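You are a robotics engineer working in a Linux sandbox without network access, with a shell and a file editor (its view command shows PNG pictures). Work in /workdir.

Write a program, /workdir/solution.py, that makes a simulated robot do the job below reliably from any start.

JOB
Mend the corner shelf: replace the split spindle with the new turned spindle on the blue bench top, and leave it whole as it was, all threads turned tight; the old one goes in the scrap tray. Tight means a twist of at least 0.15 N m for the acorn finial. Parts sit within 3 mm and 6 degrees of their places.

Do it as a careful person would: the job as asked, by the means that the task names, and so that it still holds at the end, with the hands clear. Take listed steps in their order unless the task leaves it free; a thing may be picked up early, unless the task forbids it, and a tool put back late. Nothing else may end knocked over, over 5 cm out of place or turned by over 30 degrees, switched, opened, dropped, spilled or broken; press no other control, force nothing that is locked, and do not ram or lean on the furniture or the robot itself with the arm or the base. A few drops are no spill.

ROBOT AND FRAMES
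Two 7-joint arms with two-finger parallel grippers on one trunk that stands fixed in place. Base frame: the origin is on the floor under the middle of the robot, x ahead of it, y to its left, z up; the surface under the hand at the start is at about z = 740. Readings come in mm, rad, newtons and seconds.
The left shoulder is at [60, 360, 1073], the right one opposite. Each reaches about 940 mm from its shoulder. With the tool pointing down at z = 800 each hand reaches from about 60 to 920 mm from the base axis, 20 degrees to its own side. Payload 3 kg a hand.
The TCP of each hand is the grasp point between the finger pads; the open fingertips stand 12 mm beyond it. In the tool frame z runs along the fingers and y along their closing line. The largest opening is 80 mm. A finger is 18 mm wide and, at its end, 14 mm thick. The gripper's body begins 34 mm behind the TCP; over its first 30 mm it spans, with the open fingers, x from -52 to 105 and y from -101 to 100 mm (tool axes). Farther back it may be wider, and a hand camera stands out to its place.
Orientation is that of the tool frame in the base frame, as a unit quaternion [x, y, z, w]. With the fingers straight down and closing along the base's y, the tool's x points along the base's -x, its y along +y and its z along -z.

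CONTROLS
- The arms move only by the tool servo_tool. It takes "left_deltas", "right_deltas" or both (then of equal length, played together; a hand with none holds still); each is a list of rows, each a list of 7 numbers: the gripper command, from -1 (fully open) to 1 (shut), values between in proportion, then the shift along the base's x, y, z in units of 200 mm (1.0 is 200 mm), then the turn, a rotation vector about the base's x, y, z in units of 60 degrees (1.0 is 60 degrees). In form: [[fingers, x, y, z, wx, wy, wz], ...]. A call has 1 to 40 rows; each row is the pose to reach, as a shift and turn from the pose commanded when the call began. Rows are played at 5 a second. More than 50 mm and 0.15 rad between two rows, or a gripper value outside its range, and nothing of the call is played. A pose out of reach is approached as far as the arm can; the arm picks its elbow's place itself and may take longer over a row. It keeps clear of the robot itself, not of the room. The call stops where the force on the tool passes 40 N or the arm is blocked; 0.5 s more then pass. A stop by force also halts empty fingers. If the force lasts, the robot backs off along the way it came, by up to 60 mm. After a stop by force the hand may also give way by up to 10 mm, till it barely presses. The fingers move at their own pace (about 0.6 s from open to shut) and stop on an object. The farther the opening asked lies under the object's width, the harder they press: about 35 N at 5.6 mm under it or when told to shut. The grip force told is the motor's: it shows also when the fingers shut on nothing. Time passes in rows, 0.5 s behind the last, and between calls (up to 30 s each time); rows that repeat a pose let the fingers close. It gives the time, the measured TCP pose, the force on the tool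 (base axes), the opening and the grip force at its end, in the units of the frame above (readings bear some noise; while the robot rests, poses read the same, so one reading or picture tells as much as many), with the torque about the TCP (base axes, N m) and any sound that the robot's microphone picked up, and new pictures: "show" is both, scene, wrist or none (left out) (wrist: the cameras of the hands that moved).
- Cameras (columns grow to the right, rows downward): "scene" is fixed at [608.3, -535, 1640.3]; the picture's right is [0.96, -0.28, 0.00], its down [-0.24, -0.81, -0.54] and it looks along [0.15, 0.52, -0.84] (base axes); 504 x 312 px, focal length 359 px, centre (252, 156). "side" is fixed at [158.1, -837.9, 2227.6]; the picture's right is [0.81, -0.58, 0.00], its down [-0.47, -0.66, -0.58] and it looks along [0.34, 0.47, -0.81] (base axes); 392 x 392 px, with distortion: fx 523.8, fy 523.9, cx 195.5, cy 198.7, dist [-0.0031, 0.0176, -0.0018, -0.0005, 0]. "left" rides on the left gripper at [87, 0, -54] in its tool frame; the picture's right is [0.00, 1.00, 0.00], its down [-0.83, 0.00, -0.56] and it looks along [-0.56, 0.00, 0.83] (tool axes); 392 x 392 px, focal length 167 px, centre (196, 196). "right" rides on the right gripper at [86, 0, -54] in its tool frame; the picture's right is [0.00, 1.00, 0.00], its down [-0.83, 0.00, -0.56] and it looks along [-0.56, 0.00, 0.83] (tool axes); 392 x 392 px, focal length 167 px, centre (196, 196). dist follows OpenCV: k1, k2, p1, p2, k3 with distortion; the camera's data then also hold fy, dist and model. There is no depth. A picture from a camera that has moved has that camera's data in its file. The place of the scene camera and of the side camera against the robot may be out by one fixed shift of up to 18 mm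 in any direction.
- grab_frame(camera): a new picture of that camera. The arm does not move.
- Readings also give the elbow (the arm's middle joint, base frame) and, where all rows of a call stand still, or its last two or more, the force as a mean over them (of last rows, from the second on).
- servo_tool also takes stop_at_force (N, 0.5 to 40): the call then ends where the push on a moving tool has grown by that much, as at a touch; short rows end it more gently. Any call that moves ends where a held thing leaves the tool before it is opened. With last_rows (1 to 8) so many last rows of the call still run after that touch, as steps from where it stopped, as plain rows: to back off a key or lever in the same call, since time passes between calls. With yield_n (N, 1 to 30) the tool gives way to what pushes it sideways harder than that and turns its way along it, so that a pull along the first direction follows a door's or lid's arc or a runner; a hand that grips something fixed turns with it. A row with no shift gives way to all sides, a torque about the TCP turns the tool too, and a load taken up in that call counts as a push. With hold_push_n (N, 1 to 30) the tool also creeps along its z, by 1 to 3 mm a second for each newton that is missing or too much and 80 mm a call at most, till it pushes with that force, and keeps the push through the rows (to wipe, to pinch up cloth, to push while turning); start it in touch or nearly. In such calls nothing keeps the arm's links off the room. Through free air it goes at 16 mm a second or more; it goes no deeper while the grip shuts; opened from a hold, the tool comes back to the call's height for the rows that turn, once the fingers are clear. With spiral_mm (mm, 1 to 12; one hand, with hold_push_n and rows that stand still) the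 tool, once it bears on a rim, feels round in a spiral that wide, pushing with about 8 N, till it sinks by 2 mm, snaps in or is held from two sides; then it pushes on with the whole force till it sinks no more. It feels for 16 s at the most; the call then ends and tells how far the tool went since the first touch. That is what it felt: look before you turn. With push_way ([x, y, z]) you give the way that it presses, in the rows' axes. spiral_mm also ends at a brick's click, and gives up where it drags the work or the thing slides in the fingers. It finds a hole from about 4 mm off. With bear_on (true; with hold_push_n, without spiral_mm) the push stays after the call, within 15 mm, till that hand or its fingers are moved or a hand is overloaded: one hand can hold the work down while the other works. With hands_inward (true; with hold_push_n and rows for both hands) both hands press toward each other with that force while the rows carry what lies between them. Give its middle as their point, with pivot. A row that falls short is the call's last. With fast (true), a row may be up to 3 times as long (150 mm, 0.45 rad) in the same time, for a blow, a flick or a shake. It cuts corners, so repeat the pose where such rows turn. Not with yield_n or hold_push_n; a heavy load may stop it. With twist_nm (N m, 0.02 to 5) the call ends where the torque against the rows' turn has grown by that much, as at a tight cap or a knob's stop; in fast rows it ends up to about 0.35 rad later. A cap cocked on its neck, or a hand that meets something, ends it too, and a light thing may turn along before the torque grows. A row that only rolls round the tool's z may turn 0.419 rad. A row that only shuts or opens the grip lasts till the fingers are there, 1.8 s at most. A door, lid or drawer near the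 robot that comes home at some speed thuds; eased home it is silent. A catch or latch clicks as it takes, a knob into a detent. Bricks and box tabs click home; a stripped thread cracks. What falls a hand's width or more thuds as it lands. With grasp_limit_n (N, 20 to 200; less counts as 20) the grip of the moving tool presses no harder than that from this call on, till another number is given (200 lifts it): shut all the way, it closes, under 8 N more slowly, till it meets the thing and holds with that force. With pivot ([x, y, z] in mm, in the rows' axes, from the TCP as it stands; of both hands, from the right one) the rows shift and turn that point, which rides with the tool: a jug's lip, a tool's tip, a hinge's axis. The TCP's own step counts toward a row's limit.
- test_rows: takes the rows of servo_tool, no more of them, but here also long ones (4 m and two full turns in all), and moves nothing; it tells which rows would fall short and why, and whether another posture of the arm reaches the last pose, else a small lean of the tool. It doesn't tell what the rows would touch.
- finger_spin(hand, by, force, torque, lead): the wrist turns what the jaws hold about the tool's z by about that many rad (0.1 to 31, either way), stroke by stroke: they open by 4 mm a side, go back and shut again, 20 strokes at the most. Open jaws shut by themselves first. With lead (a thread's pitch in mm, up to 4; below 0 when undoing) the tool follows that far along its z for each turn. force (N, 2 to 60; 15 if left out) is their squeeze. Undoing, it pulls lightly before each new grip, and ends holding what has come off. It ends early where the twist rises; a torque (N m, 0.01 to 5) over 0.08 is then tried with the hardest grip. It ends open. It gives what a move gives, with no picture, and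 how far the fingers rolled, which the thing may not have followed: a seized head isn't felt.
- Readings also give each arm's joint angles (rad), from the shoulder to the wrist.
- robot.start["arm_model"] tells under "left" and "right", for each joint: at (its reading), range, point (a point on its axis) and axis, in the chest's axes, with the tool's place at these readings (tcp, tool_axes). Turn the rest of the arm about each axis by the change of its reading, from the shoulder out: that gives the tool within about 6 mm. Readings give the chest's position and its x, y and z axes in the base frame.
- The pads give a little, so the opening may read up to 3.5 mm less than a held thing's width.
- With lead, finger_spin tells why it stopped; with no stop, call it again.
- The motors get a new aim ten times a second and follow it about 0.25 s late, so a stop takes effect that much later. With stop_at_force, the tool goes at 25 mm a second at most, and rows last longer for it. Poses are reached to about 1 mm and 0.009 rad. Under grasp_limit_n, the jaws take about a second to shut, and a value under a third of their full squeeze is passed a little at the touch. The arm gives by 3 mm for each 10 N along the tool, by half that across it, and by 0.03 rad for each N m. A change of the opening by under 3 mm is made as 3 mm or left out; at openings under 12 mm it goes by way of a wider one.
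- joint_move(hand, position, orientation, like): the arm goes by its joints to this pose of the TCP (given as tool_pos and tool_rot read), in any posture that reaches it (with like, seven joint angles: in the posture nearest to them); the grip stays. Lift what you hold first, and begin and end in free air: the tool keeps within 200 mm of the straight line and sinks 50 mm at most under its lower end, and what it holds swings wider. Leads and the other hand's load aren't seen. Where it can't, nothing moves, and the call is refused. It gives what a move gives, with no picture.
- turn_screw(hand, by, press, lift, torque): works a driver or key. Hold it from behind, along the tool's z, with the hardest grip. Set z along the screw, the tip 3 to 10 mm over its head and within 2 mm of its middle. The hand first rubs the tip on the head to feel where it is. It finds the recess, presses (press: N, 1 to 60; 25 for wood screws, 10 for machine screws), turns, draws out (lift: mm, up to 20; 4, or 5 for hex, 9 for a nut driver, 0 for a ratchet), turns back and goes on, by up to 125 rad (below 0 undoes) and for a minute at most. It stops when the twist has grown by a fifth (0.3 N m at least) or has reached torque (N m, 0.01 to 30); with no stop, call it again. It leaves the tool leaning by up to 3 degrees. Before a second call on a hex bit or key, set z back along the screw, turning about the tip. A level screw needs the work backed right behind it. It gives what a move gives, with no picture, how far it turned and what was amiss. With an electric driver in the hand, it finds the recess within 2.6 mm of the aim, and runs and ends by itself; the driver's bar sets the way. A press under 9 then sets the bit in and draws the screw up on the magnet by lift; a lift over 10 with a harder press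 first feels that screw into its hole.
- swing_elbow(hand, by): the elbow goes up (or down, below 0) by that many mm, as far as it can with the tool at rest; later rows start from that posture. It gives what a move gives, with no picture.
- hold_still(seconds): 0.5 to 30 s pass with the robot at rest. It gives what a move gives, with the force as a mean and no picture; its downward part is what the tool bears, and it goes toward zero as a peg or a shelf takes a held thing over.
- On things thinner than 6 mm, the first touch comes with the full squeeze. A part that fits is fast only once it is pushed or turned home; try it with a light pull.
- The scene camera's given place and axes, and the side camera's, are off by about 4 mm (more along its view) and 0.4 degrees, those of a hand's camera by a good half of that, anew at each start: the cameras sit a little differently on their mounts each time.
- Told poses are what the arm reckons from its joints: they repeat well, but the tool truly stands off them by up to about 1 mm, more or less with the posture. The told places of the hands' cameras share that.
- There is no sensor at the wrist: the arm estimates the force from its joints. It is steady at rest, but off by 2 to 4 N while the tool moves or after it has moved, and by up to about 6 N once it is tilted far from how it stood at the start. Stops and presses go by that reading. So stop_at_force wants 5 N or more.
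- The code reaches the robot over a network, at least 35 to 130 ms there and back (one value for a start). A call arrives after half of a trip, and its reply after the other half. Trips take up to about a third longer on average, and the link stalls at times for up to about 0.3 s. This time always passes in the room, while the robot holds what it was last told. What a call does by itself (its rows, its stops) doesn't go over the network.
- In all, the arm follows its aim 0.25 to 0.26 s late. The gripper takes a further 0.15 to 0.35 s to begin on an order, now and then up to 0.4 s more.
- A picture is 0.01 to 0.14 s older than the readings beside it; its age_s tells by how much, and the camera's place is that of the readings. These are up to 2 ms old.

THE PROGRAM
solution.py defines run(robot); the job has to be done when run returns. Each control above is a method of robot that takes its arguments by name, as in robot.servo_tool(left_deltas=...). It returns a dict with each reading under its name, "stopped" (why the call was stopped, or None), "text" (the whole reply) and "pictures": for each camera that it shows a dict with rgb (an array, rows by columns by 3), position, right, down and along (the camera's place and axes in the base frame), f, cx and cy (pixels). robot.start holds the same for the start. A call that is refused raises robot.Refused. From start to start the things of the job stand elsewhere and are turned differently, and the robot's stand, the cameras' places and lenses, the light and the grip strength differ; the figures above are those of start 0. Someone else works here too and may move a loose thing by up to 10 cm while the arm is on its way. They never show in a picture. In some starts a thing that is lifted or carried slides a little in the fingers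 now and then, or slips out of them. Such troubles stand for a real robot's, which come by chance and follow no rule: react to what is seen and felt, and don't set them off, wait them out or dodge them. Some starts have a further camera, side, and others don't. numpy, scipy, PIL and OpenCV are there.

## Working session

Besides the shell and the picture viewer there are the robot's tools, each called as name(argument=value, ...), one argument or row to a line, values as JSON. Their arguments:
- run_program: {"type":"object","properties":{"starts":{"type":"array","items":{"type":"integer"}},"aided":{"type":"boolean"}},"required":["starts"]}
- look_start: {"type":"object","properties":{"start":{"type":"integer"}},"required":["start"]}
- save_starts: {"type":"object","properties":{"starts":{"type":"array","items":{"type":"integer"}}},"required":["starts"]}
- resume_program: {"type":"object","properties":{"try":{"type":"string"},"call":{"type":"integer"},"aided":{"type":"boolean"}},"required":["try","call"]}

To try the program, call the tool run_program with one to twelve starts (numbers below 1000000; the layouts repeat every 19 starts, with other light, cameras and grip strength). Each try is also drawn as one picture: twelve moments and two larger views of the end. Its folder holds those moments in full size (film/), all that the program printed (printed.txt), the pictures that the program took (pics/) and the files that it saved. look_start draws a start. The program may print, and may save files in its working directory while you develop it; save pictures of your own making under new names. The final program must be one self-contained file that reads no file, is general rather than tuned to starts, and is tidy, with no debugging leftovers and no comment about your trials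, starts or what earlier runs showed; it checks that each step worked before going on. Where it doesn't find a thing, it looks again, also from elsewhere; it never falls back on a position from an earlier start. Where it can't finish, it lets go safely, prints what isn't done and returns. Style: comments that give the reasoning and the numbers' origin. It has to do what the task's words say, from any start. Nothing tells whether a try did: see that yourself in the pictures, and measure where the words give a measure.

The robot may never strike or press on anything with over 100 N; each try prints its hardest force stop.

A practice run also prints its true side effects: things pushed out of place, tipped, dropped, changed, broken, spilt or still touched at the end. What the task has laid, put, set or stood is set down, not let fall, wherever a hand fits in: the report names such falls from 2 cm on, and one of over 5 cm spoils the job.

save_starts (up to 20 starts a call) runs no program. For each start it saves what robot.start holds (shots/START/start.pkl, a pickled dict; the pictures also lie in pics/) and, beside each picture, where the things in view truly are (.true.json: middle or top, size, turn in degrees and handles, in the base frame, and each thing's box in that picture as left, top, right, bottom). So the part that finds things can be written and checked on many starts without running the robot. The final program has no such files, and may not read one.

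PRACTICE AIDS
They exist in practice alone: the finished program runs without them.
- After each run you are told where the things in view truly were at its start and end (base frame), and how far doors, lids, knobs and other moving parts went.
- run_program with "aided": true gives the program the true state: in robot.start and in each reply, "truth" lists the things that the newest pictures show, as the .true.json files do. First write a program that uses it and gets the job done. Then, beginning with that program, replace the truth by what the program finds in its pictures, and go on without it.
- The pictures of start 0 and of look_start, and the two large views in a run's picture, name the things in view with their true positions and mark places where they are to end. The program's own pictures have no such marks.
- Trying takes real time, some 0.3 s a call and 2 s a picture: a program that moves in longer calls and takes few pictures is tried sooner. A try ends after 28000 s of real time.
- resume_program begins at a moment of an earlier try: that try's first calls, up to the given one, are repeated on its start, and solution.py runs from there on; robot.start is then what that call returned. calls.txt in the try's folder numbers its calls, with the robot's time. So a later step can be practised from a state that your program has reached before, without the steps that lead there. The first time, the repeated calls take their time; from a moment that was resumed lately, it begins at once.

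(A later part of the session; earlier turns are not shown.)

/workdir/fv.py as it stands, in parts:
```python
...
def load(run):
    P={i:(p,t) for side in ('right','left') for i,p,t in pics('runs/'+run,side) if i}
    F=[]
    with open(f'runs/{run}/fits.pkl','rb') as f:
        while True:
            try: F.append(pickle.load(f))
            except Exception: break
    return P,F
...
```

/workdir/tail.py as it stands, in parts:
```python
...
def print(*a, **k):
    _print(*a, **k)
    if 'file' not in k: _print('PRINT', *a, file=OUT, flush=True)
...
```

```bash
cd /workdir; sed -n 331,800p src/d_job.py; cat mkdev.sh build.sh; cat tail.py
```

```text
    def take_off(self, thing):
        if thing.base is self.shelf:
            self.make_room()
            if thing in self.finials:
                self.unscrew(thing)
            else:
                self.pick(self.right, thing)
        if self.right.load:
            self.park(self.right)

    def scrap(self):
        """The palm doesn't fit into the tray, so the spindle's foot is set on its floor and the rest is laid over."""
        def plan():
            tools = [pose(*self.tray.pose[:3, 3], yaw) @ tool_pose((16, 0, 33), 0, -LEAN) for yaw in YAWS]
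            return self.best(hand, tools, 37)
        hand = self.right
        if not hand.load:
            self.make_room()
            self.pick(hand, self.old)
        end = self.approach(hand, self.tray, plan, 100)
        length = self.old.place[2, 3]
        foot = pose(*end[:2, 3], BENCH + 6, yaw_of(end)) @ pose(-np.sqrt(length ** 2 - 27 ** 2))
        arc = [foot @ tool_pose((length * np.sin(a), 0, length * np.cos(a)), 0, -LEAN)
               for a in np.linspace(LEAN, np.arccos(27 / length), 8)]
        hand.go(raised(arc[0], 8), 20)
        now = hand.pose
        hand.play([(0, (p - now)[:3, 3], (0, 0, 0)) for p in arc], grasp_limit_n=20, stop_at_force=15)
        hand.look()
        hand.fingers(hand.unload().width + 22)
        self.travel(hand, self.aloft(hand, hand.pose))
        self.things.remove(self.old)
        self.look_down(hand, self.tray.pose[:2, 3], 150)

    # ---- putting together
    def fit_in(self, thing, seat, depth):
        """Lower a spindle into its socket, or a rail over its studs and tenons; these guide it for depth mm."""
        def plan():
            frame = self.shelf.pose @ seat
            frames = [frame] if thing in self.rails else [pose(*frame[:3, 3], yaw) for yaw in YAWS]
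            return self.best(hand, [f @ inv(thing.place) for f in frames], thing.width + 22)
        hand = self.right
        if not hand.load:
            self.make_room()
            self.pick(hand, thing)
        for _ in range(4):
            target = self.approach(hand, self.shelf, plan, depth + 8)
            hand.settle(raised(target, depth + 8))
            if hand.feel_down(target[2, 3] - 2, 2.5) > target[2, 3] + 2.3:
                hand.play([(0, (0, 0, 0), (0, 0, 0))] * 20, hold_push_n=8, spiral_mm=3)
            if hand.pose[2, 3] < target[2, 3] + 2.3:
                hand.fingers(hand.unload().width + 22)
                thing.base, thing.place = self.shelf, seat
                return
            hand.go(raised(hand.pose, target[2, 3] + depth + 8 - hand.pose[2, 3]), 5)
        raise Failed(f"the {thing.name} doesn't go home")

    def screw_on(self, finial):
        def plan():
            tool = self.wound(finial, self.shelf.pose @ finial.seat, -1)
            return pose(*((self.shelf.pose @ finial.seat) - tool @ finial.place)[:3, 3]) @ tool
        hand = self.right
        if finial.base is not self.shelf:
            if not hand.load:
                self.make_room()
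                self.pick(hand, finial)
            target = self.approach(hand, self.shelf, plan, 22)
            hand.settle(raised(target, 22))
            hand.roll_to_end(-1)
            hand.feel_down(target[2, 3] + STUD_TOP - RAIL_TOP - 1.5, 2)
            hand.unload()
            finial.base, finial.place = self.shelf, finial.seat
            # Six quick strokes stay half a turn short of the seat; the rest is felt for.
            for _ in range(6):
                hand.stroke(-1, 20)
        else:
            self.straddle(hand, finial, lambda: self.wound(finial, finial.pose, -1))
        self.tighten(finial)

    def tighten(self, finial):
        """The twist is felt to 0.05 N m, and the pads slip at 0.01 N m for each newton of grip."""
        hand = self.right
        hand.grip(finial)
        torque = float(np.clip(0.01 * hand.reading("gripper_force") - 0.05, 0.2, 0.26))
        stops = 0
        for _ in range(4):
            stops += "twist" in (hand.call("finger_spin", hand="right", by=12, force=15, torque=torque, lead=1) or "")
            if stops >= (2 if torque < 0.24 else 1):
                hand.fingers(finial.width + 22)
                return
        raise Failed(f"the {finial.name} doesn't get tight")

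    def steps(self):
        return ([("find the shelf, the new spindle and the tray", self.survey),
                 ("tell which spindle is split", self.find_split)]
                + [(f"take off the {t.name}", partial(self.take_off, t)) for t in self.finials + self.rails[::-1]]
                + [("put the split spindle in the tray", self.scrap),
                   ("fit the new spindle", lambda: self.fit_in(self.new, self.old.seat, TENON))]
                + [(f"fit the {t.name}", partial(self.fit_in, t, t.seat, STUD_TOP - RAIL_SEAT)) for t in self.rails]
                + [(f"screw the {t.name} tight", partial(self.screw_on, t)) for t in self.finials]
                + [("slide the shelf back", self.slide_back)])

    def attempt(self, what, step):
        for _ in range(3):
            try:
                step()
                return True
            except (Failed, self.robot.Refused) as trouble:
                print(f"Trying to {what}: {trouble}")
        return False

    def clear_away(self):
        for hand in (self.left, self.right):
            if hand.load:
                self.park(hand)
            self.travel(hand, hand.rest)


def run(robot):
    job = Job(robot)
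    steps = job.steps()
    while steps and job.attempt(*steps[0]):
        steps.pop(0)
    job.attempt("clear the hands away", job.clear_away)
    print("Not done: " + "; ".join(what for what, _ in steps) if steps else "The shelf is mended.")
#!/bin/bash
# usage: mkdev.sh STOP [run step]   -> development solution.py
cd /workdir && ./build.sh
R=None
if [ -n "$2" ]; then C=$(grep "^STEP $3 " runs/$2/out.txt | awk '{print $4}'); R="('$2',$3,$C)"; echo "resume call $C"; fi
(cat mend.py tail.py; echo "STOP=${1:-0}; RESUME=$R") > solution.py
python -c "import solution"
#!/bin/bash
cd /workdir && cat src/*.py > mend.py


# ---- development harness (not part of the program)
import sys, time, pickle, traceback
sys.path.insert(0, '/workdir')
from dev import Rec, extra
from dims import shelf_from
np.set_printoptions(precision=2, suppress=True, linewidth=220)
OUT = None
def log(*a): print(*a, file=OUT, flush=True)
class Rec2(Rec):
    n = 0
    def _put(s, n, k, v):
        Rec._put(s, n, k, v)
        if n == 'start': return
        Rec2.n += 1
        if n != 'grab_frame':
            side = 'left' if 'left_deltas' in k or k.get('hand') == 'left' else 'right'
            o = {a: b for a, b in k.items() if 'deltas' not in a and a != 'hand'}
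            log(f"   .{Rec2.n} {v['clock']:.0f}s {side[0]} {len(k.get(side+'_deltas',[]))}", v[side+'_tool_pos'], 'q7', v[side+'_joint angles'][6], 'F', v[side+'_ft_force'], 'w', v[side+'_grip_width'], v[side+'_gripper_force'], o or '', extra(v)[:150])
        else: Rec2.truth = v.get('truth')
def kind(shape):
    for n, s in (('shelf', BOARD), ('acorn', FINIAL), ('spindle', SPINDLE), ('rail', RAIL_BAR), ('block', BLOCK), ('tray', TRAY)):
        if shape[0][1].shape == s[0][1].shape and shape[0][0] == s[0][0]: return n
def err(shape, W, T):
    k = kind(shape)
    if not T or W is None: return ''
    try:
        if k == 'shelf':
            o, a, R = shelf_from(T); S = pose(*o, 740, a); c = [65, 65, 0]
            return np.r_[(moved(W, c) - moved(S, c))[:2], np.degrees(wrapped(yaw_of(W) - a))]
        c = moved(W, {'acorn': (0, 0, 19), 'spindle': (0, 0, 38), 'rail': (2, 0, 9), 'block': (0, 0, 49), 'tray': (0, 0, 17)}[k])
        t = min((t for t in T if {'block': 'spindle'}.get(k, k) in t['name'] and 'centre' in t), key=lambda t: np.linalg.norm(c - t['centre']))
        return c - t['centre'], 'tilt', round(float(np.degrees(np.arccos(min(1, W[2, 2])))), 1), t['tilt']
    except Exception: return '?'
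_fit, _search, _look, _blemish, _attempt = fit, search, Hand.look, blemish, Job.attempt
DEPTH = [0]; FITS = None
def fit(shape, start, pictures, others=(), freedom=ON_BENCH, axes=None, **k):
    mount = pictures[0].mount.copy()
    W, m = _fit(shape, start, pictures, others, freedom, axes, **k)
    if not DEPTH[0]:
        held = axes is not None and np.allclose(axes, pictures[0].tool)
        small = lambda ps: [(l, p.astype(np.float32)) for l, p in ps]
        pickle.dump(([p.n for p in pictures], small(shape), start, small(others), freedom, axes, k, mount, W, m), FITS); FITS.flush()
        log(f"  fit@{pictures[0].n}", 'held' if held else '', kind(shape), round(m, 2), (inv(axes) @ W)[:3, 3] if held else np.r_[W[:3, 3], np.degrees(yaw_of(W))], 'err', err(shape, W, pictures[0].truth),
            pictures[0].mount * [1, 1, 1, 1e3, 1e3, 1e3] if k.get('calibrate') else '')
    return W, m
def search(shape, picture, *a, **k):
    DEPTH[0] += 1
    try: W, m = _search(shape, picture, *a, **k)
    finally: DEPTH[0] -= 1
    log(f"  search@{picture.n}", kind(shape), round(m, 2), None if W is None else np.r_[W[:3, 3], np.degrees(yaw_of(W))], 'err', err(shape, W, picture.truth))
    return W, m
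def blemish(picture, spindle, others):
    b = _blemish(picture, spindle, others)
    if b: log(f"  blemish@{picture.n}", spindle[:2, 3].round(), round(b, 3))
    return b
def look(self):
    p = _look(self); p.n = Rec2.n - N0; p.truth = Rec2.truth
    if self.load and p.truth:
        t = min((t for t in p.truth if 'centre' in t), key=lambda t: np.linalg.norm(p.tool[:3, 3] - t['centre']) + 1e3 * (self.load.name.split()[-1] not in t['name']))
        log(f'  inhand@{p.n}', t['name'], moved(inv(p.tool), t['centre']).round(1), 'tilt', t.get('tilt'))
    return p
Hand.look = look
def attempt(self, what, step):
    global K
    K += 1
    if RESUME and K <= RESUME[1]:
        if K < RESUME[1]: return True
        st = pickle.load(open(f'/workdir/runs/{RESUME[0]}/state{K}.pkl', 'rb'))
        objs = self.things + [self.right, self.left]
        self.all = objs
        for o, d in zip(objs + [self], st):
            for a, v in d.items():
                if isinstance(v, tuple) and v[0] == 'ref': v = objs[v[1]]
                if isinstance(v, tuple) and v[0] == 'refs': v = [objs[i] for i in v[1]]
                if a in ('base', 'place', 'name', 'mount', 'opening', 'load', 'old', 'things', 'bare', 'leaflet', 'dragged', 'seat'): setattr(o, a, v)
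    if not hasattr(self, 'all'): self.all = self.things + [self.right, self.left]
    def enc(v):
        if isinstance(v, (Thing, Hand)): return ('ref', self.all.index(v))
        if isinstance(v, list) and v and isinstance(v[0], Thing): return ('refs', [self.all.index(t) for t in v])
        return v
    pickle.dump([{a: enc(v) for a, v in vars(o).items() if a not in ('robot', 'reply', 'all', 'shape')} for o in self.all + [self]], open(f'state{K}.pkl', 'wb'))
    log(f"STEP {K} call {Rec2.n} real {time.time()-T0:.0f}: {what}")
    if STOP and K >= STOP: raise SystemExit
    def guarded():
        try: step()
        except Dropped as e:
            print('DROPPED', what, e, 'call', Rec2.n)
            pickle.dump([{a: enc(v) for a, v in vars(o).items() if a not in ('robot', 'reply', 'all', 'shape')} for o in self.all + [self]], open(f'state_drop.pkl', 'wb'))
            spot = self.right.pose[:2, 3]; self.right.fingers(80)
            for h, t in ((400, 0), (200, -1), (200, 0), (200, 1.2), (200, 2.6)): self.look_down(self.right, spot, h, t)
            raise SystemExit
    return _attempt(self, what, guarded)
Job.attempt = attempt
_run, _print = run, print
def print(*a, **k):
    _print(*a, **k)
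    if 'file' not in k: _print('PRINT', *a, file=OUT, flush=True)
def run(robot):
    global OUT, FITS, K, T0, N0
    OUT, FITS, K, T0 = open('out.txt', 'w'), open('fits.pkl', 'wb'), 0, time.time()
    N0 = Rec2.n = RESUME[2] if RESUME else 0
    robot = Rec2(robot)
    if 'right_tool_pos' not in robot.start: robot.start = robot.hold_still(seconds=0.5)
    try: _run(robot)
    except SystemExit: pass
    except Exception: print(traceback.format_exc()[-900:])
```

```bash
cd /workdir; ls runs; for s in 41 48 52 53; do echo == $s; grep -n "PRINT" runs/017_start$s/out.txt | head -3; L=$(grep -n "PRINT" runs/017_start$s/out.txt | head -1 | cut -d: -f1); sed -n "$((L-9)),$((L-4))p" runs/017_start$s/out.txt | cut -c1-330; done; echo == 51; head -12 runs/017_start51/out.txt | cut -c1-300; echo == 55; grep -n "PRINT\|40 N\|passed" runs/017_start55/out.txt | cut -c1-300
```

```text
002_start1
003_start1
004_start1
005_start1
006_start0
006_start10
006_start13
006_start14
006_start15
006_start17
006_start2
006_start3
006_start4
006_start5
006_start6
006_start7
007_start1
008_start1
009_start19
009_start20
009_start21
009_start22
009_start25
009_start26
009_start27
009_start29
009_start33
009_start34
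009_start36
009_start37
010_start1
011_start1
012_start1
013_start1
013_start3
014_start1
015_start0
015_start1
015_start5
016_start1
017_start40
017_start41
017_start42
017_start44
017_start45
017_start48
017_start51
017_start52
017_start53
017_start54
017_start55
017_start62
== 41
198:PRINT Trying to put the split spindle in the tray: the right hand can't get to [602. 325. 904.]
206:PRINT Trying to put the split spindle in the tray: the right hand can't get to [602. 325. 904.]
225:PRINT Trying to put the split spindle in the tray: the right hand can't get to [617. 330. 801.]
  inhand@156 split spindle [ 1.  -0.  17.4] tilt 1
  fit@156 held spindle 0.85 [ 0.03  0.05 55.99] err (array([ 0.98, -0.5 , -0.59]), 'tilt', 0.2, 1) 
   .157 372s r 4 [498.0, 104.6, 912.9] q7 1.637 F [1.9, -3.5, 0.7] w 13.8 27.2  
   .158 376s r 22 [549.4, 204.8, 908.9] q7 -0.325 F [1.6, -1.1, 0.2] w 13.8 27.3  right hand out of reach, approached as far as the arm can: row 18 (row 18: the arm is stretched; short by 8.0 mm and 0.122 rad)
   .159 377s r 20 [549.3, 205.5, 909.2] q7 -0.353 F [1.0, -1.0, 0.0] w 13.8 27.0  right hand out of reach, approached as far as the arm can: row 1 (row 1: the arm is stretched; short by 7.0 mm and 0.087 rad)
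   .160 378s r 20 [549.2, 206.3, 908.9] q7 -0.375 F [0.4, -1.4, -1.3] w 13.8 27.6  right hand out of reach, approached as far as the arm can: row 1 (row 1: the arm is stretched; short by 7.0 mm and 0.087 rad)
== 48
221:PRINT Trying to put the split spindle in the tray: the right hand can't get to [799.  42. 904.]
228:PRINT Trying to put the split spindle in the tray: the right hand can't get to [799.  42. 904.]
235:PRINT Trying to put the split spindle in the tray: the right hand can't get to [799.  42. 904.]
  fit@153 held spindle 0.75 [ 0.19 -0.08 56.33] err (array([-0.47, -0.47, -0.63]), 'tilt', 0.1, 0) 
  fit@153 held spindle 0.74 [ 0.15 -0.09 56.36] err (array([-0.45, -0.47, -0.66]), 'tilt', 0.1, 0) 
   .154 369s r 4 [450.1, 58.2, 913.2] q7 0.202 F [1.4, -1.2, -1.9] w 13.9 27.6  
   .155 375s r 22 [685.6, 66.9, 907.4] q7 -2.026 F [1.0, -1.9, -0.1] w 13.9 27.8  
   .156 377s r 11 [791.2, 45.9, 904.9] q7 -3.643 F [-0.3, -0.3, -1.8] w 13.9 28.8  right hand out of reach, approached as far as the arm can: row 10 (row 10: joint 3, 7 at its end (1 is at the shoulder); short by 9.0 mm and 0.087 rad
   .157 378s r 2 [792.8, 46.1, 905.1] q7 -3.639 F [-0.5, -0.2, -2.1] w 13.9 28.1  right hand out of reach, approached as far as the arm can: row 1 (row 1: joint 3, 7 at its end (1 is at the shoulder); short by 8.0 mm and 0.087 rad)
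== 52
233:PRINT Trying to put the split spindle in the tray: the right hand can't get to [593. 327. 905.]
240:PRINT Trying to put the split spindle in the tray: the right hand can't get to [593. 327. 905.]
247:PRINT Trying to put the split spindle in the tray: the right hand can't get to [593. 327. 905.]
  fit@175 held spindle 0.72 [-2.   -0.23 58.54] err (array([-0.37,  0.84, -1.86]), 'tilt', 1.8, 0) 
  fit@175 held spindle 0.72 [-2.05 -0.23 58.64] err (array([-0.27,  0.79, -1.95]), 'tilt', 1.7, 0) 
   .176 418s r 4 [651.2, 78.2, 913.4] q7 1.162 F [0.0, 0.0, -1.2] w 13.8 34.8  
   .177 420s r 22 [643.1, 143.6, 911.7] q7 0.099 F [0.5, -0.9, -0.1] w 13.8 35.0  right hand out of reach, approached as far as the arm can: row 10 (row 10: the arm is stretched; short by 8.0 mm and 0.122 rad)
   .178 421s r 22 [641.4, 144.5, 910.8] q7 0.077 F [1.1, -2.1, -1.6] w 13.8 35.3  right hand out of reach, approached as far as the arm can: row 1 (row 1: the arm is stretched; short by 7.0 mm and 0.087 rad)
   .179 422s r 22 [641.0, 144.6, 911.4] q7 0.058 F [2.3, -2.6, 0.1] w 13.8 35.1  right hand out of reach, approached as far as the arm can: row 1 (row 1: the arm is stretched; short by 7.0 mm and 0.105 rad)
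== 53
238:PRINT Trying to put the split spindle in the tray: the right hand can't get to [581. 192. 890.]
240:PRINT Trying to put the split spindle in the tray: the right hand has no room or reach for that
242:PRINT Trying to put the split spindle in the tray: the right hand has no room or reach for that
  inhand@178 split spindle [ 5.7 -0.8 16.4] tilt 62
   .179 394s r 1 [648.6, 274.6, 772.9] q7 -2.051 F [-0.5, -2.4, 0.2] w 36.8 0.2 {'grasp_limit_n': 200} 
   .180 396s r 5 [648.7, 274.6, 866.8] q7 -2.042 F [-1.3, -1.2, -1.1] w 36.8 0.1  
   .181 399s r 22 [627.3, 249.2, 873.2] q7 -1.628 F [-2.0, -1.4, -1.7] w 36.8 0.0  right hand out of reach, approached as far as the arm can: row 8 (row 8: the arm is stretched; short by 2.0 mm and 0.105 rad)
   .182 400s r 19 [624.9, 246.1, 873.5] q7 -1.593 F [-0.6, -1.9, -1.8] w 36.8 0.1  right hand out of reach, approached as far as the arm can: row 1 (row 1: the arm is stretched; short by 1.0 mm and 0.052 rad)
   .183 401s r 19 [622.1, 243.6, 873.3] q7 -1.555 F [-1.9, -1.8, -2.4] w 36.8 0.0  right hand out of reach, approached as far as the arm can: row 1 (row 1: the arm is stretched; short by 1.0 mm and 0.052 rad)
== 51
STEP 1 call 0 real 0: find the shelf, the new spindle and the tray
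   .1 3s l 16 [442.4, 449.5, 1114.5] q7 -0.044 F [0.9, -4.2, -0.7] w 80.1 0.1  stops so far: 1, the hardest at 40 N | stopped in row 14 (left hand): the force on the tool passed its limit at 40 N (the readings are from after the 
PRINT Trying to find the shelf, the new spindle and the tray: the left hand was stopped on its way to [ 400.  520. 1120.]
   .2 4s l 4 [438.9, 449.8, 1113.6] q7 -0.073 F [1.2, -5.6, -1.5] w 80.1 0.2  stops so far: 2, the hardest at 43 N | stopped in row 2 (left hand): the force on the tool passed its limit at 43 N (the readings are from after the s
PRINT Trying to find the shelf, the new spindle and the tray: the left hand was stopped on its way to [ 400.  520. 1120.]
   .3 6s l 4 [436.1, 449.7, 1113.0] q7 -0.086 F [2.3, -4.8, -1.5] w 80.1 0.0  stops so far: 3, the hardest at 44 N | stopped in row 2 (left hand): the force on the tool passed its limit at 44 N (the readings are from after the s
PRINT Trying to find the shelf, the new spindle and the tray: the left hand was stopped on its way to [ 400.  520. 1120.]
STEP 2 call 3 real 3: clear the hands away
   .4 6s l 4 [434.2, 450.2, 1112.4] q7 -0.099 F [2.2, -8.8, -0.2] w 80.1 0.1  stops so far: 4, the hardest at 44 N | stopped in row 2 (left hand): the force on the tool passed its limit at 44 N (the readings are from after the s
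PRINT Trying to clear the hands away: the left hand was stopped on its way to [ 400.  520. 1120.]
   .5 7s l 3 [433.2, 450.1, 1112.7] q7 -0.108 F [0.3, -7.9, -1.7] w 80.1 0.1  stops so far: 5, the hardest at 44 N | stopped in row 2 (left hand): the force on the tool passed its limit at 43 N (the readings are from after the s
PRINT Trying to clear the hands away: the left hand was stopped on its way to [ 400.  520. 1120.]
== 55
381:   .259 537s r 20 [464.8, -220.4, 833.2] q7 0.562 F [-0.1, -0.4, 0.0] w 23.8 42.3 {'hold_push_n': 8, 'spiral_mm': 3} the right tool went since the first touch: [-3.6, 2.6, -5.0] | stops so far: 1, the hardest at 40 N | stopped in row 20 (right hand): the force on the
382:   .260 538s r 1 [464.8, -220.4, 833.2] q7 0.564 F [-0.3, -0.4, 0.3] w 45.8 0.0 {'grasp_limit_n': 200} stops so far: 1, the hardest at 40 N
384:   .261 539s r 1 [464.8, -220.5, 833.2] q7 0.564 F [-0.3, -0.5, 0.3] w 45.8 0.0 {'grasp_limit_n': 200} stops so far: 1, the hardest at 40 N
385:   .262 540s r 3 [465.4, -220.5, 868.8] q7 0.428 F [-0.1, 0.4, -0.1] w 45.8 0.1  stops so far: 1, the hardest at 40 N
386:   .263 542s r 8 [449.4, 24.9, 868.8] q7 0.75 F [-0.8, 0.3, -0.7] w 45.8 0.1  stops so far: 1, the hardest at 40 N
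388:   .265 544s r 4 [450.2, 24.8, 807.2] q7 0.84 F [0.6, -0.4, 0.0] w 45.8 0.1  stops so far: 1, the hardest at 40 N
390:   .267 547s r 10 [449.6, 25.3, 760.1] q7 0.899 F [-0.3, 0.8, -0.2] w 45.8 0.2 {'stop_at_force': 6} stops so far: 1, the hardest at 40 N
391:   .268 548s r 2 [450.2, 23.7, 759.2] q7 0.888 F [-0.2, 1.1, -0.4] w 45.8 0.1  stops so far: 1, the hardest at 40 N
392:   .269 549s r 2 [448.0, 24.2, 760.3] q7 0.909 F [-0.3, 0.1, -0.7] w 45.8 0.1  stops so far: 1, the hardest at 40 N
393:   .270 550s r 2 [449.0, 24.6, 758.9] q7 0.901 F [0.2, -0.6, -0.3] w 45.8 0.1  stops so far: 1, the hardest at 40 N
394:   .271 552s r 1 [448.9, 24.4, 758.7] q7 0.906 F [0.5, -0.8, -0.5] w 24.4 42.5 {'grasp_limit_n': 200} stops so far: 1, the hardest at 40 N
395:   .272 553s r 4 [448.6, 24.2, 790.7] q7 0.86 F [0.4, 0.7, -0.7] w 24.4 42.3  stops so far: 1, the hardest at 40 N
398:   .274 555s r 5 [448.4, 24.1, 875.6] q7 0.738 F [0.0, -0.5, -0.1] w 24.4 42.5  stops so far: 1, the hardest at 40 N
399:   .275 560s r 22 [400.0, -183.2, 877.7] q7 -2.108 F [-1.1, 0.6, -0.1] w 24.4 41.8  stops so far: 1, the hardest at 40 N
400:   .276 562s r 6 [377.5, -221.9, 878.6] q7 -2.733 F [-0.3, -0.7, 0.0] w 24.4 42.1  stops so far: 1, the hardest at 40 N
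406:   .278 563s r 2 [372.8, -215.9, 878.6] q7 -2.73 F [0.0, 0.0, -1.3] w 24.4 41.9  stops so far: 1, the hardest at 40 N
410:   .280 564s r 2 [373.8, -215.2, 878.7] q7 -2.728 F [-0.3, -0.2, -0.7] w 24.4 42.0  stops so far: 1, the hardest at 40 N
411:   .281 565s r 2 [372.3, -215.4, 879.5] q7 -2.735 F [0.2, -0.9, -1.0] w 24.4 42.0  stops so far: 1, the hardest at 40 N
412:   .282 566s r 2 [372.4, -215.3, 878.4] q7 -2.726 F [0.1, 0.3, -0.8] w 24.3 42.3  stops so far: 1, the hardest at 40 N
413:   .283 567s r 2 [372.8, -215.8, 878.1] q7 -3.424 F [0.7, 0.2, 0.0] w 24.3 42.1  stops so far: 1, the hardest at 40 N
414:   .284 570s r 8 [372.4, -216.3, 862.9] q7 -3.407 F [-1.4, -0.9, -0.1] w 24.3 42.1 {'stop_at_force': 6} stops so far: 1, the hardest at 40 N
415:   .285 576s r 29 [372.5, -215.6, 862.0] q7 -3.416 F [-0.2, -0.3, -1.4] w 35.6 0.0 {'grasp_limit_n': 20} stops so far: 1, the hardest at 40 N
416:   .286 584s r 29 [373.2, -215.4, 860.6] q7 -3.412 F [0.3, -0.4, -0.9] w 36.0 0.1 {'grasp_limit_n': 20} stops so far: 1, the hardest at 40 N
417:   .287 592s r 29 [372.8, -215.4, 859.9] q7 -3.407 F [-0.9, -0.2, -0.5] w 35.6 0.1 {'grasp_limit_n': 20} stops so far: 1, the hardest at 40 N
418:   .288 600s r 29 [373.1, -215.4, 859.0] q7 -3.409 F [-0.9, -0.2, -0.4] w 35.5 0.0 {'grasp_limit_n': 20} stops so far: 1, the hardest at 40 N
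419:   .289 608s r 29 [372.4, -215.4, 858.1] q7 -3.405 F [0.0, 0.7, 0.0] w 35.9 0.0 {'grasp_limit_n': 20} stops so far: 1, the hardest at 40 N
420:   .290 615s r 29 [372.4, -215.4, 857.3] q7 -3.409 F [-1.3, 0.1, -0.8] w 35.8 0.1 {'grasp_limit_n': 20} stops so far: 1, the hardest at 40 N
421:   .291 616s r 1 [372.6, -215.7, 857.2] q7 -3.396 F [-0.4, 1.4, 1.6] w 24.0 42.3 {'grasp_limit_n': 200} stops so far: 1, the hardest at 40 N
422:   .292 643s r 0 [372.1, -215.3, 856.2] q7 -0.927 F [0.5, 1.5, 0.0] w 38.3 0.0 {'by': 12, 'force': 15, 'torque': 0.26, 'lead': 1} stops so far: 1, the hardest at 40 N | fingers rolled: 5.48 | strokes: 4 | stopped: the twist at the wrist rose to the torque asked for
423:   .293 644s r 1 [372.1, -215.3, 856.2] q7 -0.927 F [0.8, 1.5, 0.0] w 47.3 0.1 {'grasp_limit_n': 200} stops so far: 1, the hardest at 40 N
425:   .294 645s r 1 [372.1, -215.3, 856.3] q7 -0.927 F [0.8, 1.5, 0.0] w 47.3 0.0 {'grasp_limit_n': 200} stops so far: 1, the hardest at 40 N
426:   .295 646s r 3 [372.0, -215.4, 899.8] q7 -0.977 F [0.8, 0.4, -1.4] w 47.3 0.0  stops so far: 1, the hardest at 40 N
427:   .296 649s r 7 [375.6, -24.8, 900.2] q7 -1.047 F [0.2, -0.2, -0.2] w 47.3 0.0  stops so far: 1, the hardest at 40 N
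429:   .298 650s r 5 [374.5, -25.0, 807.1] q7 -0.901 F [0.1, 0.1, -0.7] w 47.3 0.1  stops so far: 1, the hardest at 40 N
431:   .300 653s r 10 [374.4, -25.1, 759.5] q7 -0.803 F [0.8, 0.1, -0.1] w 47.3 0.1 {'stop_at_force': 6} stops so far: 1, the hardest at 40 N
432:   .301 654s r 2 [374.5, -25.3, 759.6] q7 -0.803 F [0.9, 0.0, -0.1] w 47.3 0.1  stops so far: 1, the hardest at 40 N
433:   .302 655s r 2 [375.9, -25.1, 759.5] q7 -0.798 F [-0.1, 1.0, -0.1] w 47.3 0.0  stops so far: 1, the hardest at 40 N
434:   .303 656s r 2 [375.4, -26.1, 759.6] q7 -0.796 F [0.4, 0.6, -0.9] w 47.3 0.2  stops so far: 1, the hardest at 40 N
435:   .304 658s r 1 [375.4, -26.1, 759.5] q7 -0.796 F [0.3, 0.5, -0.8] w 24.6 42.2 {'grasp_limit_n': 200} stops so far: 1, the hardest at 40 N
436:   .305 659s r 4 [375.1, -25.9, 791.8] q7 -0.86 F [0.6, -0.1, -0.3] w 24.6 41.8  stops so far: 1, the hardest at 40 N
439:   .307 661s r 6 [375.1, -25.7, 907.0] q7 -1.077 F [-0.6, -0.8, -1.2] w 24.6 41.7  stops so far: 1, the hardest at 40 N
440:   .308 664s r 11 [570.1, -225.9, 907.9] q7 -2.784 F [-0.4, -0.3, -1.6] w 24.6 42.4  stops so far: 1, the hardest at 40 N
446:   .310 666s r 3 [569.7, -222.9, 878.3] q7 -2.765 F [0.0, 0.6, -0.3] w 24.6 41.8  stops so far: 1, the hardest at 40 N
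452:   .312 667s r 2 [570.8, -223.7, 879.5] q7 -2.761 F [-0.5, 0.4, -0.8] w 24.6 42.3  stops so far: 1, the hardest at 40 N
453:   .313 668s r 2 [570.6, -224.0, 878.6] q7 -2.77 F [-0.6, 0.8, 0.8] w 24.6 42.0  stops so far: 1, the hardest at 40 N
454:   .314 669s r 2 [569.7, -223.2, 878.8] q7 -2.758 F [-0.2, 0.2, -0.3] w 24.6 42.4  stops so far: 1, the hardest at 40 N
455:   .315 670s r 2 [570.1, -223.4, 879.2] q7 -3.445 F [0.5, -0.1, -1.0] w 24.6 42.3  stops so far: 1, the hardest at 40 N
456:   .316 673s r 9 [569.6, -223.3, 863.2] q7 -3.444 F [-0.1, 0.3, 0.2] w 24.5 42.2 {'stop_at_force': 6} stops so far: 1, the hardest at 40 N
457:   .317 680s r 29 [570.2, -223.4, 862.1] q7 -3.445 F [-0.3, 0.1, -0.5] w 35.8 0.2 {'grasp_limit_n': 20} stops so far: 1, the hardest at 40 N
458:   .318 687s r 29 [570.1, -223.0, 860.8] q7 -3.442 F [0.4, -0.4, -0.5] w 36.3 0.0 {'grasp_limit_n': 20} stops so far: 1, the hardest at 40 N
459:   .319 695s r 29 [570.3, -223.3, 860.1] q7 -3.445 F [-1.4, 0.0, -0.9] w 35.8 0.0 {'grasp_limit_n': 20} stops so far: 1, the hardest at 40 N
460:   .320 703s r 29 [569.8, -223.3, 859.7] q7 -3.445 F [-0.7, 0.1, -1.1] w 35.9 0.0 {'grasp_limit_n': 20} stops so far: 1, the hardest at 40 N
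461:   .321 711s r 29 [570.3, -223.4, 858.6] q7 -3.442 F [-0.1, 0.4, -0.1] w 36.3 0.0 {'grasp_limit_n': 20} stops so far: 1, the hardest at 40 N
462:   .322 718s r 29 [570.2, -223.1, 857.4] q7 -3.438 F [0.3, -0.4, 0.0] w 35.8 0.1 {'grasp_limit_n': 20} stops so far: 1, the hardest at 40 N
463:   .323 720s r 1 [570.2, -223.5, 857.0] q7 -3.437 F [0.0, -0.7, -0.4] w 24.6 42.1 {'grasp_limit_n': 200} stops so far: 1, the hardest at 40 N
464:   .324 748s r 0 [570.1, -223.6, 855.9] q7 -0.955 F [0.9, 0.4, -0.8] w 39.3 0.0 {'by': 12, 'force': 15, 'torque': 0.26, 'lead': 1} stops so far: 1, the hardest at 40 N | fingers rolled: 5.672 | strokes: 4 | stopped: the twist at the wrist rose to the torque asked for
465:   .325 749s r 1 [570.1, -223.7, 855.9] q7 -0.955 F [0.8, 0.4, -0.7] w 47.3 0.0 {'grasp_limit_n': 200} stops so far: 1, the hardest at 40 N
467:   .326 750s r 1 [570.1, -223.7, 855.9] q7 -0.955 F [0.8, 0.5, -0.8] w 47.3 0.1 {'grasp_limit_n': 200} stops so far: 1, the hardest at 40 N
468:   .327 751s r 3 [570.0, -223.3, 900.3] q7 -1.038 F [-0.4, 0.6, -1.2] w 47.3 0.1  stops so far: 1, the hardest at 40 N
469:   .328 754s r 11 [500.0, 100.1, 900.2] q7 -1.011 F [-0.7, -0.4, -0.2] w 47.3 0.0  stops so far: 1, the hardest at 40 N
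471:   .330 756s r 5 [499.9, 98.8, 806.7] q7 -0.942 F [0.0, 0.3, -0.9] w 47.3 0.0  stops so far: 1, the hardest at 40 N
473:   .332 759s r 10 [500.2, 98.9, 760.1] q7 -0.92 F [0.0, 0.2, 1.0] w 47.3 0.0 {'stop_at_force': 6} stops so far: 1, the hardest at 40 N
474:   .333 760s r 2 [500.3, 98.9, 759.1] q7 -0.92 F [-0.2, 0.1, 1.1] w 47.3 0.1  stops so far: 1, the hardest at 40 N
475:   .334 761s r 2 [499.5, 99.6, 759.8] q7 -0.918 F [0.7, -0.7, 0.1] w 47.3 0.1  stops so far: 1, the hardest at 40 N
476:   .335 762s r 2 [499.3, 99.6, 758.9] q7 -0.918 F [-0.1, -0.8, 0.1] w 47.3 0.1  stops so far: 1, the hardest at 40 N
477:   .336 763s r 1 [499.5, 99.3, 759.1] q7 -0.92 F [0.2, 0.0, -0.6] w 24.5 42.1 {'grasp_limit_n': 200} stops so far: 1, the hardest at 40 N
478:   .337 765s r 4 [499.9, 99.1, 792.1] q7 -0.932 F [-1.2, 1.0, -0.9] w 24.5 42.8  stops so far: 1, the hardest at 40 N
481:   .339 767s r 6 [499.8, 99.4, 907.1] q7 -1.007 F [-0.3, 0.5, -0.6] w 24.5 42.0  stops so far: 1, the hardest at 40 N
482:   .340 770s r 15 [580.9, -28.2, 906.4] q7 -2.887 F [-1.6, -0.2, -1.3] w 24.5 41.6  stops so far: 1, the hardest at 40 N
486:   .342 772s r 3 [578.8, -27.2, 878.5] q7 -2.873 F [0.1, 0.8, 0.2] w 24.5 42.2  stops so far: 1, the hardest at 40 N
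492:   .344 773s r 2 [578.6, -27.2, 877.6] q7 -2.871 F [0.4, 0.6, 0.3] w 24.5 41.7  stops so far: 1, the hardest at 40 N
493:   .345 774s r 2 [578.1, -26.4, 878.2] q7 -2.873 F [-0.8, 0.5, 0.1] w 24.5 42.4  stops so far: 1, the hardest at 40 N
494:   .346 775s r 2 [578.8, -27.1, 877.4] q7 -2.875 F [-0.7, 0.2, -0.1] w 24.5 41.8  stops so far: 1, the hardest at 40 N
495:   .347 776s r 2 [578.8, -26.8, 877.9] q7 -3.445 F [0.3, 0.8, -0.9] w 24.5 42.0  stops so far: 1, the hardest at 40 N
496:   .348 779s r 9 [578.9, -27.3, 864.2] q7 -3.449 F [-0.8, 0.1, 0.7] w 24.5 41.9 {'stop_at_force': 6} stops so far: 1, the hardest at 40 N | stopped in row 9 (right hand): the force on the tool changed by as much as was asked; the commanded pose now li
497:   .349 786s r 29 [579.1, -26.4, 863.4] q7 -3.457 F [-0.1, 1.2, 0.1] w 35.8 0.0 {'grasp_limit_n': 20} stops so far: 1, the hardest at 40 N
498:   .350 793s r 29 [578.8, -26.8, 862.1] q7 -3.461 F [-0.3, -0.4, -0.6] w 36.0 0.1 {'grasp_limit_n': 20} stops so far: 1, the hardest at 40 N
499:   .351 802s r 29 [579.1, -26.7, 861.3] q7 -3.445 F [0.2, -0.7, -0.6] w 35.5 0.1 {'grasp_limit_n': 20} stops so far: 1, the hardest at 40 N
500:   .352 809s r 29 [578.6, -26.4, 860.3] q7 -3.444 F [-0.2, 0.2, -0.4] w 35.6 0.1 {'grasp_limit_n': 20} stops so far: 1, the hardest at 40 N
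501:   .353 817s r 29 [578.9, -26.1, 859.9] q7 -3.449 F [-0.3, 0.1, -0.3] w 36.0 0.0 {'grasp_limit_n': 20} stops so far: 1, the hardest at 40 N
502:   .354 825s r 29 [578.6, -26.5, 858.9] q7 -3.451 F [0.2, 1.4, 0.0] w 35.8 0.0 {'grasp_limit_n': 20} stops so far: 1, the hardest at 40 N
503:   .355 826s r 1 [578.7, -26.3, 858.6] q7 -3.437 F [-0.5, 0.4, 1.1] w 24.1 41.9 {'grasp_limit_n': 200} stops so far: 1, the hardest at 40 N
504:   .356 854s r 0 [579.2, -26.5, 857.5] q7 -1.499 F [0.4, 0.5, -1.0] w 38.3 0.1 {'by': 12, 'force': 15, 'torque': 0.26, 'lead': 1} stops so far: 1, the hardest at 40 N | fingers rolled: 5.917 | strokes: 4 | stopped: the twist at the wrist rose to the torque asked for
505:   .357 856s r 1 [579.2, -26.5, 857.5] q7 -1.499 F [0.4, 0.7, -1.0] w 47.3 0.0 {'grasp_limit_n': 200} stops so far: 1, the hardest at 40 N
507:   .358 856s r 1 [579.2, -26.5, 857.5] q7 -1.499 F [0.5, 0.6, -1.0] w 47.3 0.1 {'grasp_limit_n': 200} stops so far: 1, the hardest at 40 N
508:   .359 858s r 3 [578.9, -26.7, 900.0] q7 -1.538 F [-0.2, -0.2, -0.6] w 47.3 0.0  stops so far: 1, the hardest at 40 N
509:   .360 860s r 8 [444.0, -218.0, 899.8] q7 -2.313 F [0.1, 1.2, -0.5] w 47.3 0.0  stops so far: 1, the hardest at 40 N
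511:   .362 861s r 2 [442.5, -216.8, 882.6] q7 -2.318 F [-1.4, 1.2, -0.6] w 47.3 0.1  stops so far: 1, the hardest at 40 N
513:   .364 864s r 10 [441.9, -217.1, 833.3] q7 -2.211 F [-1.2, 0.4, 0.1] w 47.3 0.2 {'stop_at_force': 6} stops so far: 1, the hardest at 40 N
514:   .365 865s r 2 [443.7, -216.8, 834.5] q7 -2.215 F [-0.9, 0.3, 0.1] w 47.3 0.1  stops so far: 1, the hardest at 40 N
515:   .366 866s r 2 [442.8, -217.7, 833.5] q7 -2.213 F [-0.6, 0.6, -0.7] w 47.3 0.0  stops so far: 1, the hardest at 40 N
516:   .367 867s r 2 [442.5, -217.3, 834.3] q7 -2.215 F [-0.4, -0.1, -1.2] w 47.3 0.1  stops so far: 1, the hardest at 40 N
517:   .368 869s r 1 [442.5, -217.4, 834.2] q7 -2.21 F [-0.9, -0.3, 0.4] w 23.8 42.0 {'grasp_limit_n': 200} stops so far: 1, the hardest at 40 N
518:   .369 871s r 8 [408.6, -231.5, 834.2] q7 -2.26 F [0.9, 0.6, 1.1] w 23.8 41.9  stops so far: 1, the hardest at 40 N
519:   .370 872s r 1 [408.4, -231.9, 834.2] q7 -2.264 F [0.3, 0.1, -0.4] w 45.8 0.1 {'grasp_limit_n': 200} stops so far: 1, the hardest at 40 N
521:   .371 874s r 4 [408.2, -232.2, 899.9] q7 -2.232 F [0.0, 0.2, -0.8] w 45.8 0.1  stops so far: 1, the hardest at 40 N
522:   .372 878s r 22 [405.0, -508.0, 1110.2] q7 0.023 F [-0.8, -0.8, -0.4] w 45.8 0.1  stops so far: 1, the hardest at 40 N
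523:   .373 880s r 2 [399.1, -520.1, 1120.4] q7 0.134 F [1.6, 1.1, -1.1] w 45.8 0.0  stops so far: 1, the hardest at 40 N
524:PRINT The shelf is mended.
```

```bash
cd /workdir; cat dev.py; cat slips.py; cat summ.py; cat ed.py; cat fv.py; python - <<'E'
import pickle
s=pickle.load(open('shots/0/start.pkl','rb'))
print(s['arm_model'])
print(s.keys())
E
```

```text
import numpy as np, os, pickle, time
from scipy.spatial.transform import Rotation as Rot
np.set_printoptions(precision=2,suppress=True,linewidth=200)
DOWN=Rot.from_quat([0,1,0,0])
def rz(a): return Rot.from_euler('z',a)
def down(a): return rz(a)*DOWN
STD=('clock','left_','right_','chest','right joints','left joints')
def extra(r): return ' | '.join(l for l in r['text'].split('\n') if not l.startswith(STD))
class H:
    def __init__(s,robot,side):
        s.r=robot;s.side=side;s.last=robot.start
        if side+'_tool_pos' not in s.last: s.last=robot.hold_still(seconds=0.5)
        s.g=1 if s.last[side+'_gripper_force']>3 else max(-1,1-s.w/40)
        s.sync()
    def sync(s): s.cp=s.p; s.cR=s.R
    @property
    def p(s): return np.array(s.last[s.side+'_tool_pos'])
    @property
    def w(s): return s.last[s.side+'_grip_width']
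    @property
    def R(s): return Rot.from_quat(s.last[s.side+'_tool_rot'])
    @property
    def yaw(s): return (s.R*DOWN.inv()).as_euler('zyx')[0]
    def rep(s,tag):
        L=s.last
        print(f"{L['clock']:.1f} {tag} p",s.p,'e',s.p-s.cp,1000*(s.R*s.cR.inv()).as_rotvec().round(4),'yaw %.1f'%np.degrees(s.yaw),'F',L[s.side+'_ft_force'],'T',L[s.side+'_wrist_torque'],'w',s.w,L[s.side+'_gripper_force'],L['stopped'] or '',extra(L))
    def move(s,p=None,R=None,step=40,hold=0,w=None,rstep=0.14,tag='move',**kw):
        R=s.cR if R is None else R
        p=s.cp if p is None else np.array(p,float)
        if w is not None: s.g=float(np.clip(1-w/40,-1,1))
        d=p-s.cp; w=(R*s.cR.inv()).as_rotvec()
        n=int(max(1,np.ceil(np.linalg.norm(d)/step),np.ceil(np.linalg.norm(w)/rstep)))
        rows=[[s.g,*(d*(i+1)/n/200),*(w*(i+1)/n/np.radians(60))] for i in range(n)]
        rows=[[float(x) for x in r] for r in rows]; rows+=[rows[-1]]*hold
        s.last=s.r.servo_tool(**{s.side+'_deltas':rows},**kw)
        s.cp=p;s.cR=R
        s.rep(tag)
        if s.last['stopped'] or 'hold_push_n' in kw or 'yield_n' in kw: s.sync()
        return s.last
    def by(s,d,**k): return s.move(s.cp+np.array(d),**k)
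    def call(s,name,**kw):
        s.last=getattr(s.r,name)(**kw); s.rep(name)
        if name!='hold_still': s.sync()
        return s.last
    def shot(s,cam=None):
        r=s.r.grab_frame(camera=cam or s.side); return r
def things(r,name): return [t for t in r['truth'] if t['name'].startswith(name)]
def show(r,*names):
    for n in names:
        for t in things(r,n): print('      ',t['name'],t.get('centre'),t['yaw'],t.get('tilt'),t.get('foot_top_z'),{k:v for k,v in t.items() if k not in('name','centre','yaw','tilt','foot_top_z','size','box')} or '')
class Rec:
    "robot wrapper that logs every reply"
    def __init__(s,r):
        s._r=r; s.start=r.start; s.Refused=r.Refused; s._f=open('log.pkl','wb'); s._put('start',{},r.start)
    def _put(s,n,k,v):
        import cv2
        v=dict(v)
        if v.get('pictures'):
            v['pictures']={c:{**p,'rgb':cv2.imencode('.png',p['rgb'])[1]} for c,p in v['pictures'].items()}
        pickle.dump((n,k,v),s._f); s._f.flush()
    def __getattr__(s,n):
        def f(**k):
            v=getattr(s._r,n)(**k); s._put(n,k,v); return v
        return f
def readlog(d):
    import cv2
    out=[]
    with open(d+'/log.pkl','rb') as f:
        while True:
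            try: n,k,v=pickle.load(f)
            except Exception: break
            for p in (v.get('pictures') or {}).values(): p['rgb']=cv2.imdecode(p['rgb'],1)
            out.append((n,k,v))
    return out
def quiet():
    import sys
    sys.stdout=open('out.txt','w',buffering=1)
def near(r,p,name='acorn'):
    t=min(things(r,name),key=lambda t:np.linalg.norm(np.array(t['centre'])-p)); g=(things(r,'gall') or [{}])[0]
    print('     ',name,t['centre'],t['yaw'],t['tilt'],t['foot_top_z'],g.get('centre'),g.get('yaw'),g.get('tilt'))
def rows(h,seq,tag='rows',**kw):
    "seq: (width, dz, dyaw)"
    R=[[float(np.clip(1-w/40,-1,1)),0,0,float(z/200),0,0,float(a/np.radians(60))] for w,z,a in seq]
    h.last=h.r.servo_tool(**{h.side+'_deltas':R},**kw)
    h.cp=h.cp+[0,0,seq[-1][1]]; h.cR=rz(seq[-1][2])*h.cR; h.g=R[-1][0]
    h.rep(tag)
    if h.last['stopped']: h.sync()
from dev import *
import glob,sys
for d in sorted(glob.glob(sys.argv[1])):
    L=readlog(d); s=''
    for n,k,v in L:
        if 'right_tool_pos' in v:
            p=np.array(v['right_tool_pos']); w=v['right_grip_width']
            if v['stopped']: s+=f" [stop z{p[2]} {v['stopped'][30:50] if 'force' not in v['stopped'] else ''}]"
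        elif w<20:
            t=min(things(v,'turned'),key=lambda t:np.linalg.norm(t['centre']-p))
            s+=f" {np.round(t['centre']-p).astype(int)}t{t['tilt']}w{w}"
    print(d[5:],s)
from truth import truth
import numpy as np,pickle,sys
for s in map(int,sys.argv[1:]):
    T=truth(s)
    st=pickle.load(open(f'shots/{s}/start.pkl','rb'))
    g=lambda n:[t for t in T if t['name']==n]
    sh=g('galleried corner shelf')[0]
    a=np.radians(sh['yaw']);R=np.array([[np.cos(a),np.sin(a)],[-np.sin(a),np.cos(a)]])
    loc=lambda t:np.round(R@(np.array(t['centre'][:2])-sh['centre'][:2]))
    new=[t for t in g('turned spindle') if t['centre'][2]<790]
    tr=[t for t in g('scrap tray')][0]
    lf=g('shelf leaflet')
    print(s,sh['centre'][:2],sh['yaw'],sh['size'][0],'split',[loc(t) for t in g('split spindle')],'low',loc(g('lower gallery rail')[0]),'new',[(t['centre'],t['yaw']) for t in new],'tray',tr.get('top',tr.get('centre'))[:2],tr['yaw'],[(t['centre'][:2],t['yaw']) for t in lf],len(st['pictures']),set(t['name'] for t in T)-{'galleried corner shelf','turned spindle','split spindle','scrap tray','shelf leaflet','acorn finial','lower gallery rail','upper gallery rail'})
def sub(p,a,b):
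    p='/workdir/src/'+{'a':'a_models','b':'b_vision','c':'c_hand','d':'d_job'}[p]+'.py' if len(p)==1 else p
    s=open(p).read(); assert s.count(a)==1,(s.count(a),a); open(p,'w').write(s.replace(a,b))
def span(p,a,z,b):
    p='/workdir/src/'+{'a':'a_models','b':'b_vision','c':'c_hand','d':'d_job'}[p]+'.py' if len(p)==1 else p
    s=open(p).read(); assert s.count(a)==1,(s.count(a),a); i=s.index(a); j=s.index(z,i) if z else len(s); open(p,'w').write(s[:i]+b+s[j:])
"view logged fits: fv.py run:n[h] ..."
from vd import *
import pickle,sys,functools
@functools.lru_cache(None)
def load(run):
    P={i:(p,t) for side in ('right','left') for i,p,t in pics('runs/'+run,side) if i}
    F=[]
    with open(f'runs/{run}/fits.pkl','rb') as f:
        while True:
            try: F.append(pickle.load(f))
            except Exception: break
    return P,F
def getfit(run,n,held):
    P,F=load(run)
    c=[f for f in F if n in f[0] and (f[5] is not None)==held]
    f=c[0]; p=P[n][0]; p.mount=f[7].copy()
    return p,f,P[n][1]
if __name__=='__main__':
    ims=[]
    for a in sys.argv[1:]:
        run,ns=a.split(':')
        for n in ns.split(','):
            held=n.endswith('h'); raw=n.endswith('r'); n=int(n.rstrip('hr'))
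            if raw: ims.append(cv2.resize(load(run)[0][n][0].rgb.astype(np.uint8),None,fx=2,fy=2,interpolation=cv2.INTER_CUBIC)); continue
            p,f,t=getfit(run,n,held); big=np.ptp(points_of(f[1]),axis=0).max()>100
            ims.append(overlay(p,placed(f[1],f[8]),f[3],s=(4 if held and not big else 2),crop=(146,246,190,335) if held and not big else None))
    sheet(ims,min(len(ims),2000//max(i.shape[1] for i in ims)))
{'left': {'at': [0.33807, 0.10873, 0.07959, 1.93225, -0.0096, 1.10078, 0.42115], 'range': [[-2.86234, 2.86234], [-1.72788, 1.72788], [-2.86234, 2.86234], [0.10472, 3.03687], [-2.86234, 2.86234], [-0.57596, 3.12414], [-3.64774, 2.07694]], 'point': [[60.0, 360.0, 0.0], [60.0, 360.0, 0.0], [92.4, 348.6, 314.1], [167.3, 315.3, 305.2], [514.1, 160.7, 204.9], [514.1, 160.7, 204.9], [594.5, 124.7, 97.9]], 'axis': [[0.0, 0.0, -1.0], [0.3317, 0.9434, 0.0], [-0.1024, 0.036, -0.9941], [0.4051, 0.9142, -0.0086], [-0.8136, 0.3648, 0.4527], [0.4091, 0.9125, -0.0001], [-0.0001, 0.0001, 1.0]], 'slides': [False, False, False, False, False, False, False], 'tcp': [594.5, 124.7, -2.1], 'tool_axes': [[-1.0, 0.0004, -0.0001], [0.0004, 1.0, -0.0001], [0.0001, -0.0001, -1.0]]}, 'right': {'at': [0.06021, -0.21014, 0.08011, 2.21622, 0.01868, 1.13499, 0.13038], 'range': [[-2.86234, 2.86234], [-1.72788, 1.72788], [-2.86234, 2.86234], [0.10472, 3.03687], [-2.86234, 2.86234], [-0.57596, 3.12414], [-3.64774, 2.07694]], 'point': [[60.0, -360.0, 0.0], [60.0, -360.0, 0.0], [-5.8, -364.0, 309.0], [74.1, -352.5, 326.2], [453.5, -301.1, 238.9], [453.5, -301.1, 238.9], [540.8, -289.6, 131.9]], 'axis': [[0.0, 0.0, 1.0], [-0.0601, 0.9982, 0.0], [-0.2083, -0.0125, 0.978], [-0.138, 0.9903, -0.0167], [0.8988, 0.1182, -0.4222], [-0.1302, 0.9915, 0.0002], [0.0, 0.0002, -1.0]], 'slides': [False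, False, False, False, False, False, False], 'tcp': [540.8, -289.6, 31.9], 'tool_axes': [[-1.0, -0.0002, 0.0001], [-0.0002, 1.0, 0.0002], [0.0, 0.0002, -1.0]]}}
dict_keys(['stopped', 'text', 'clock', 'left_tool_pos', 'left_tool_rot', 'left_ft_force', 'left_wrist_torque', 'left_grip_width', 'left_gripper_force', 'left_joint angles', 'left_elbow', 'right_tool_pos', 'right_tool_rot', 'right_ft_force', 'right_wrist_torque', 'right_grip_width', 'right_gripper_force', 'right_joint angles', 'right_elbow', 'chest position', 'chest axes', 'pictures', 'arm_model'])
```

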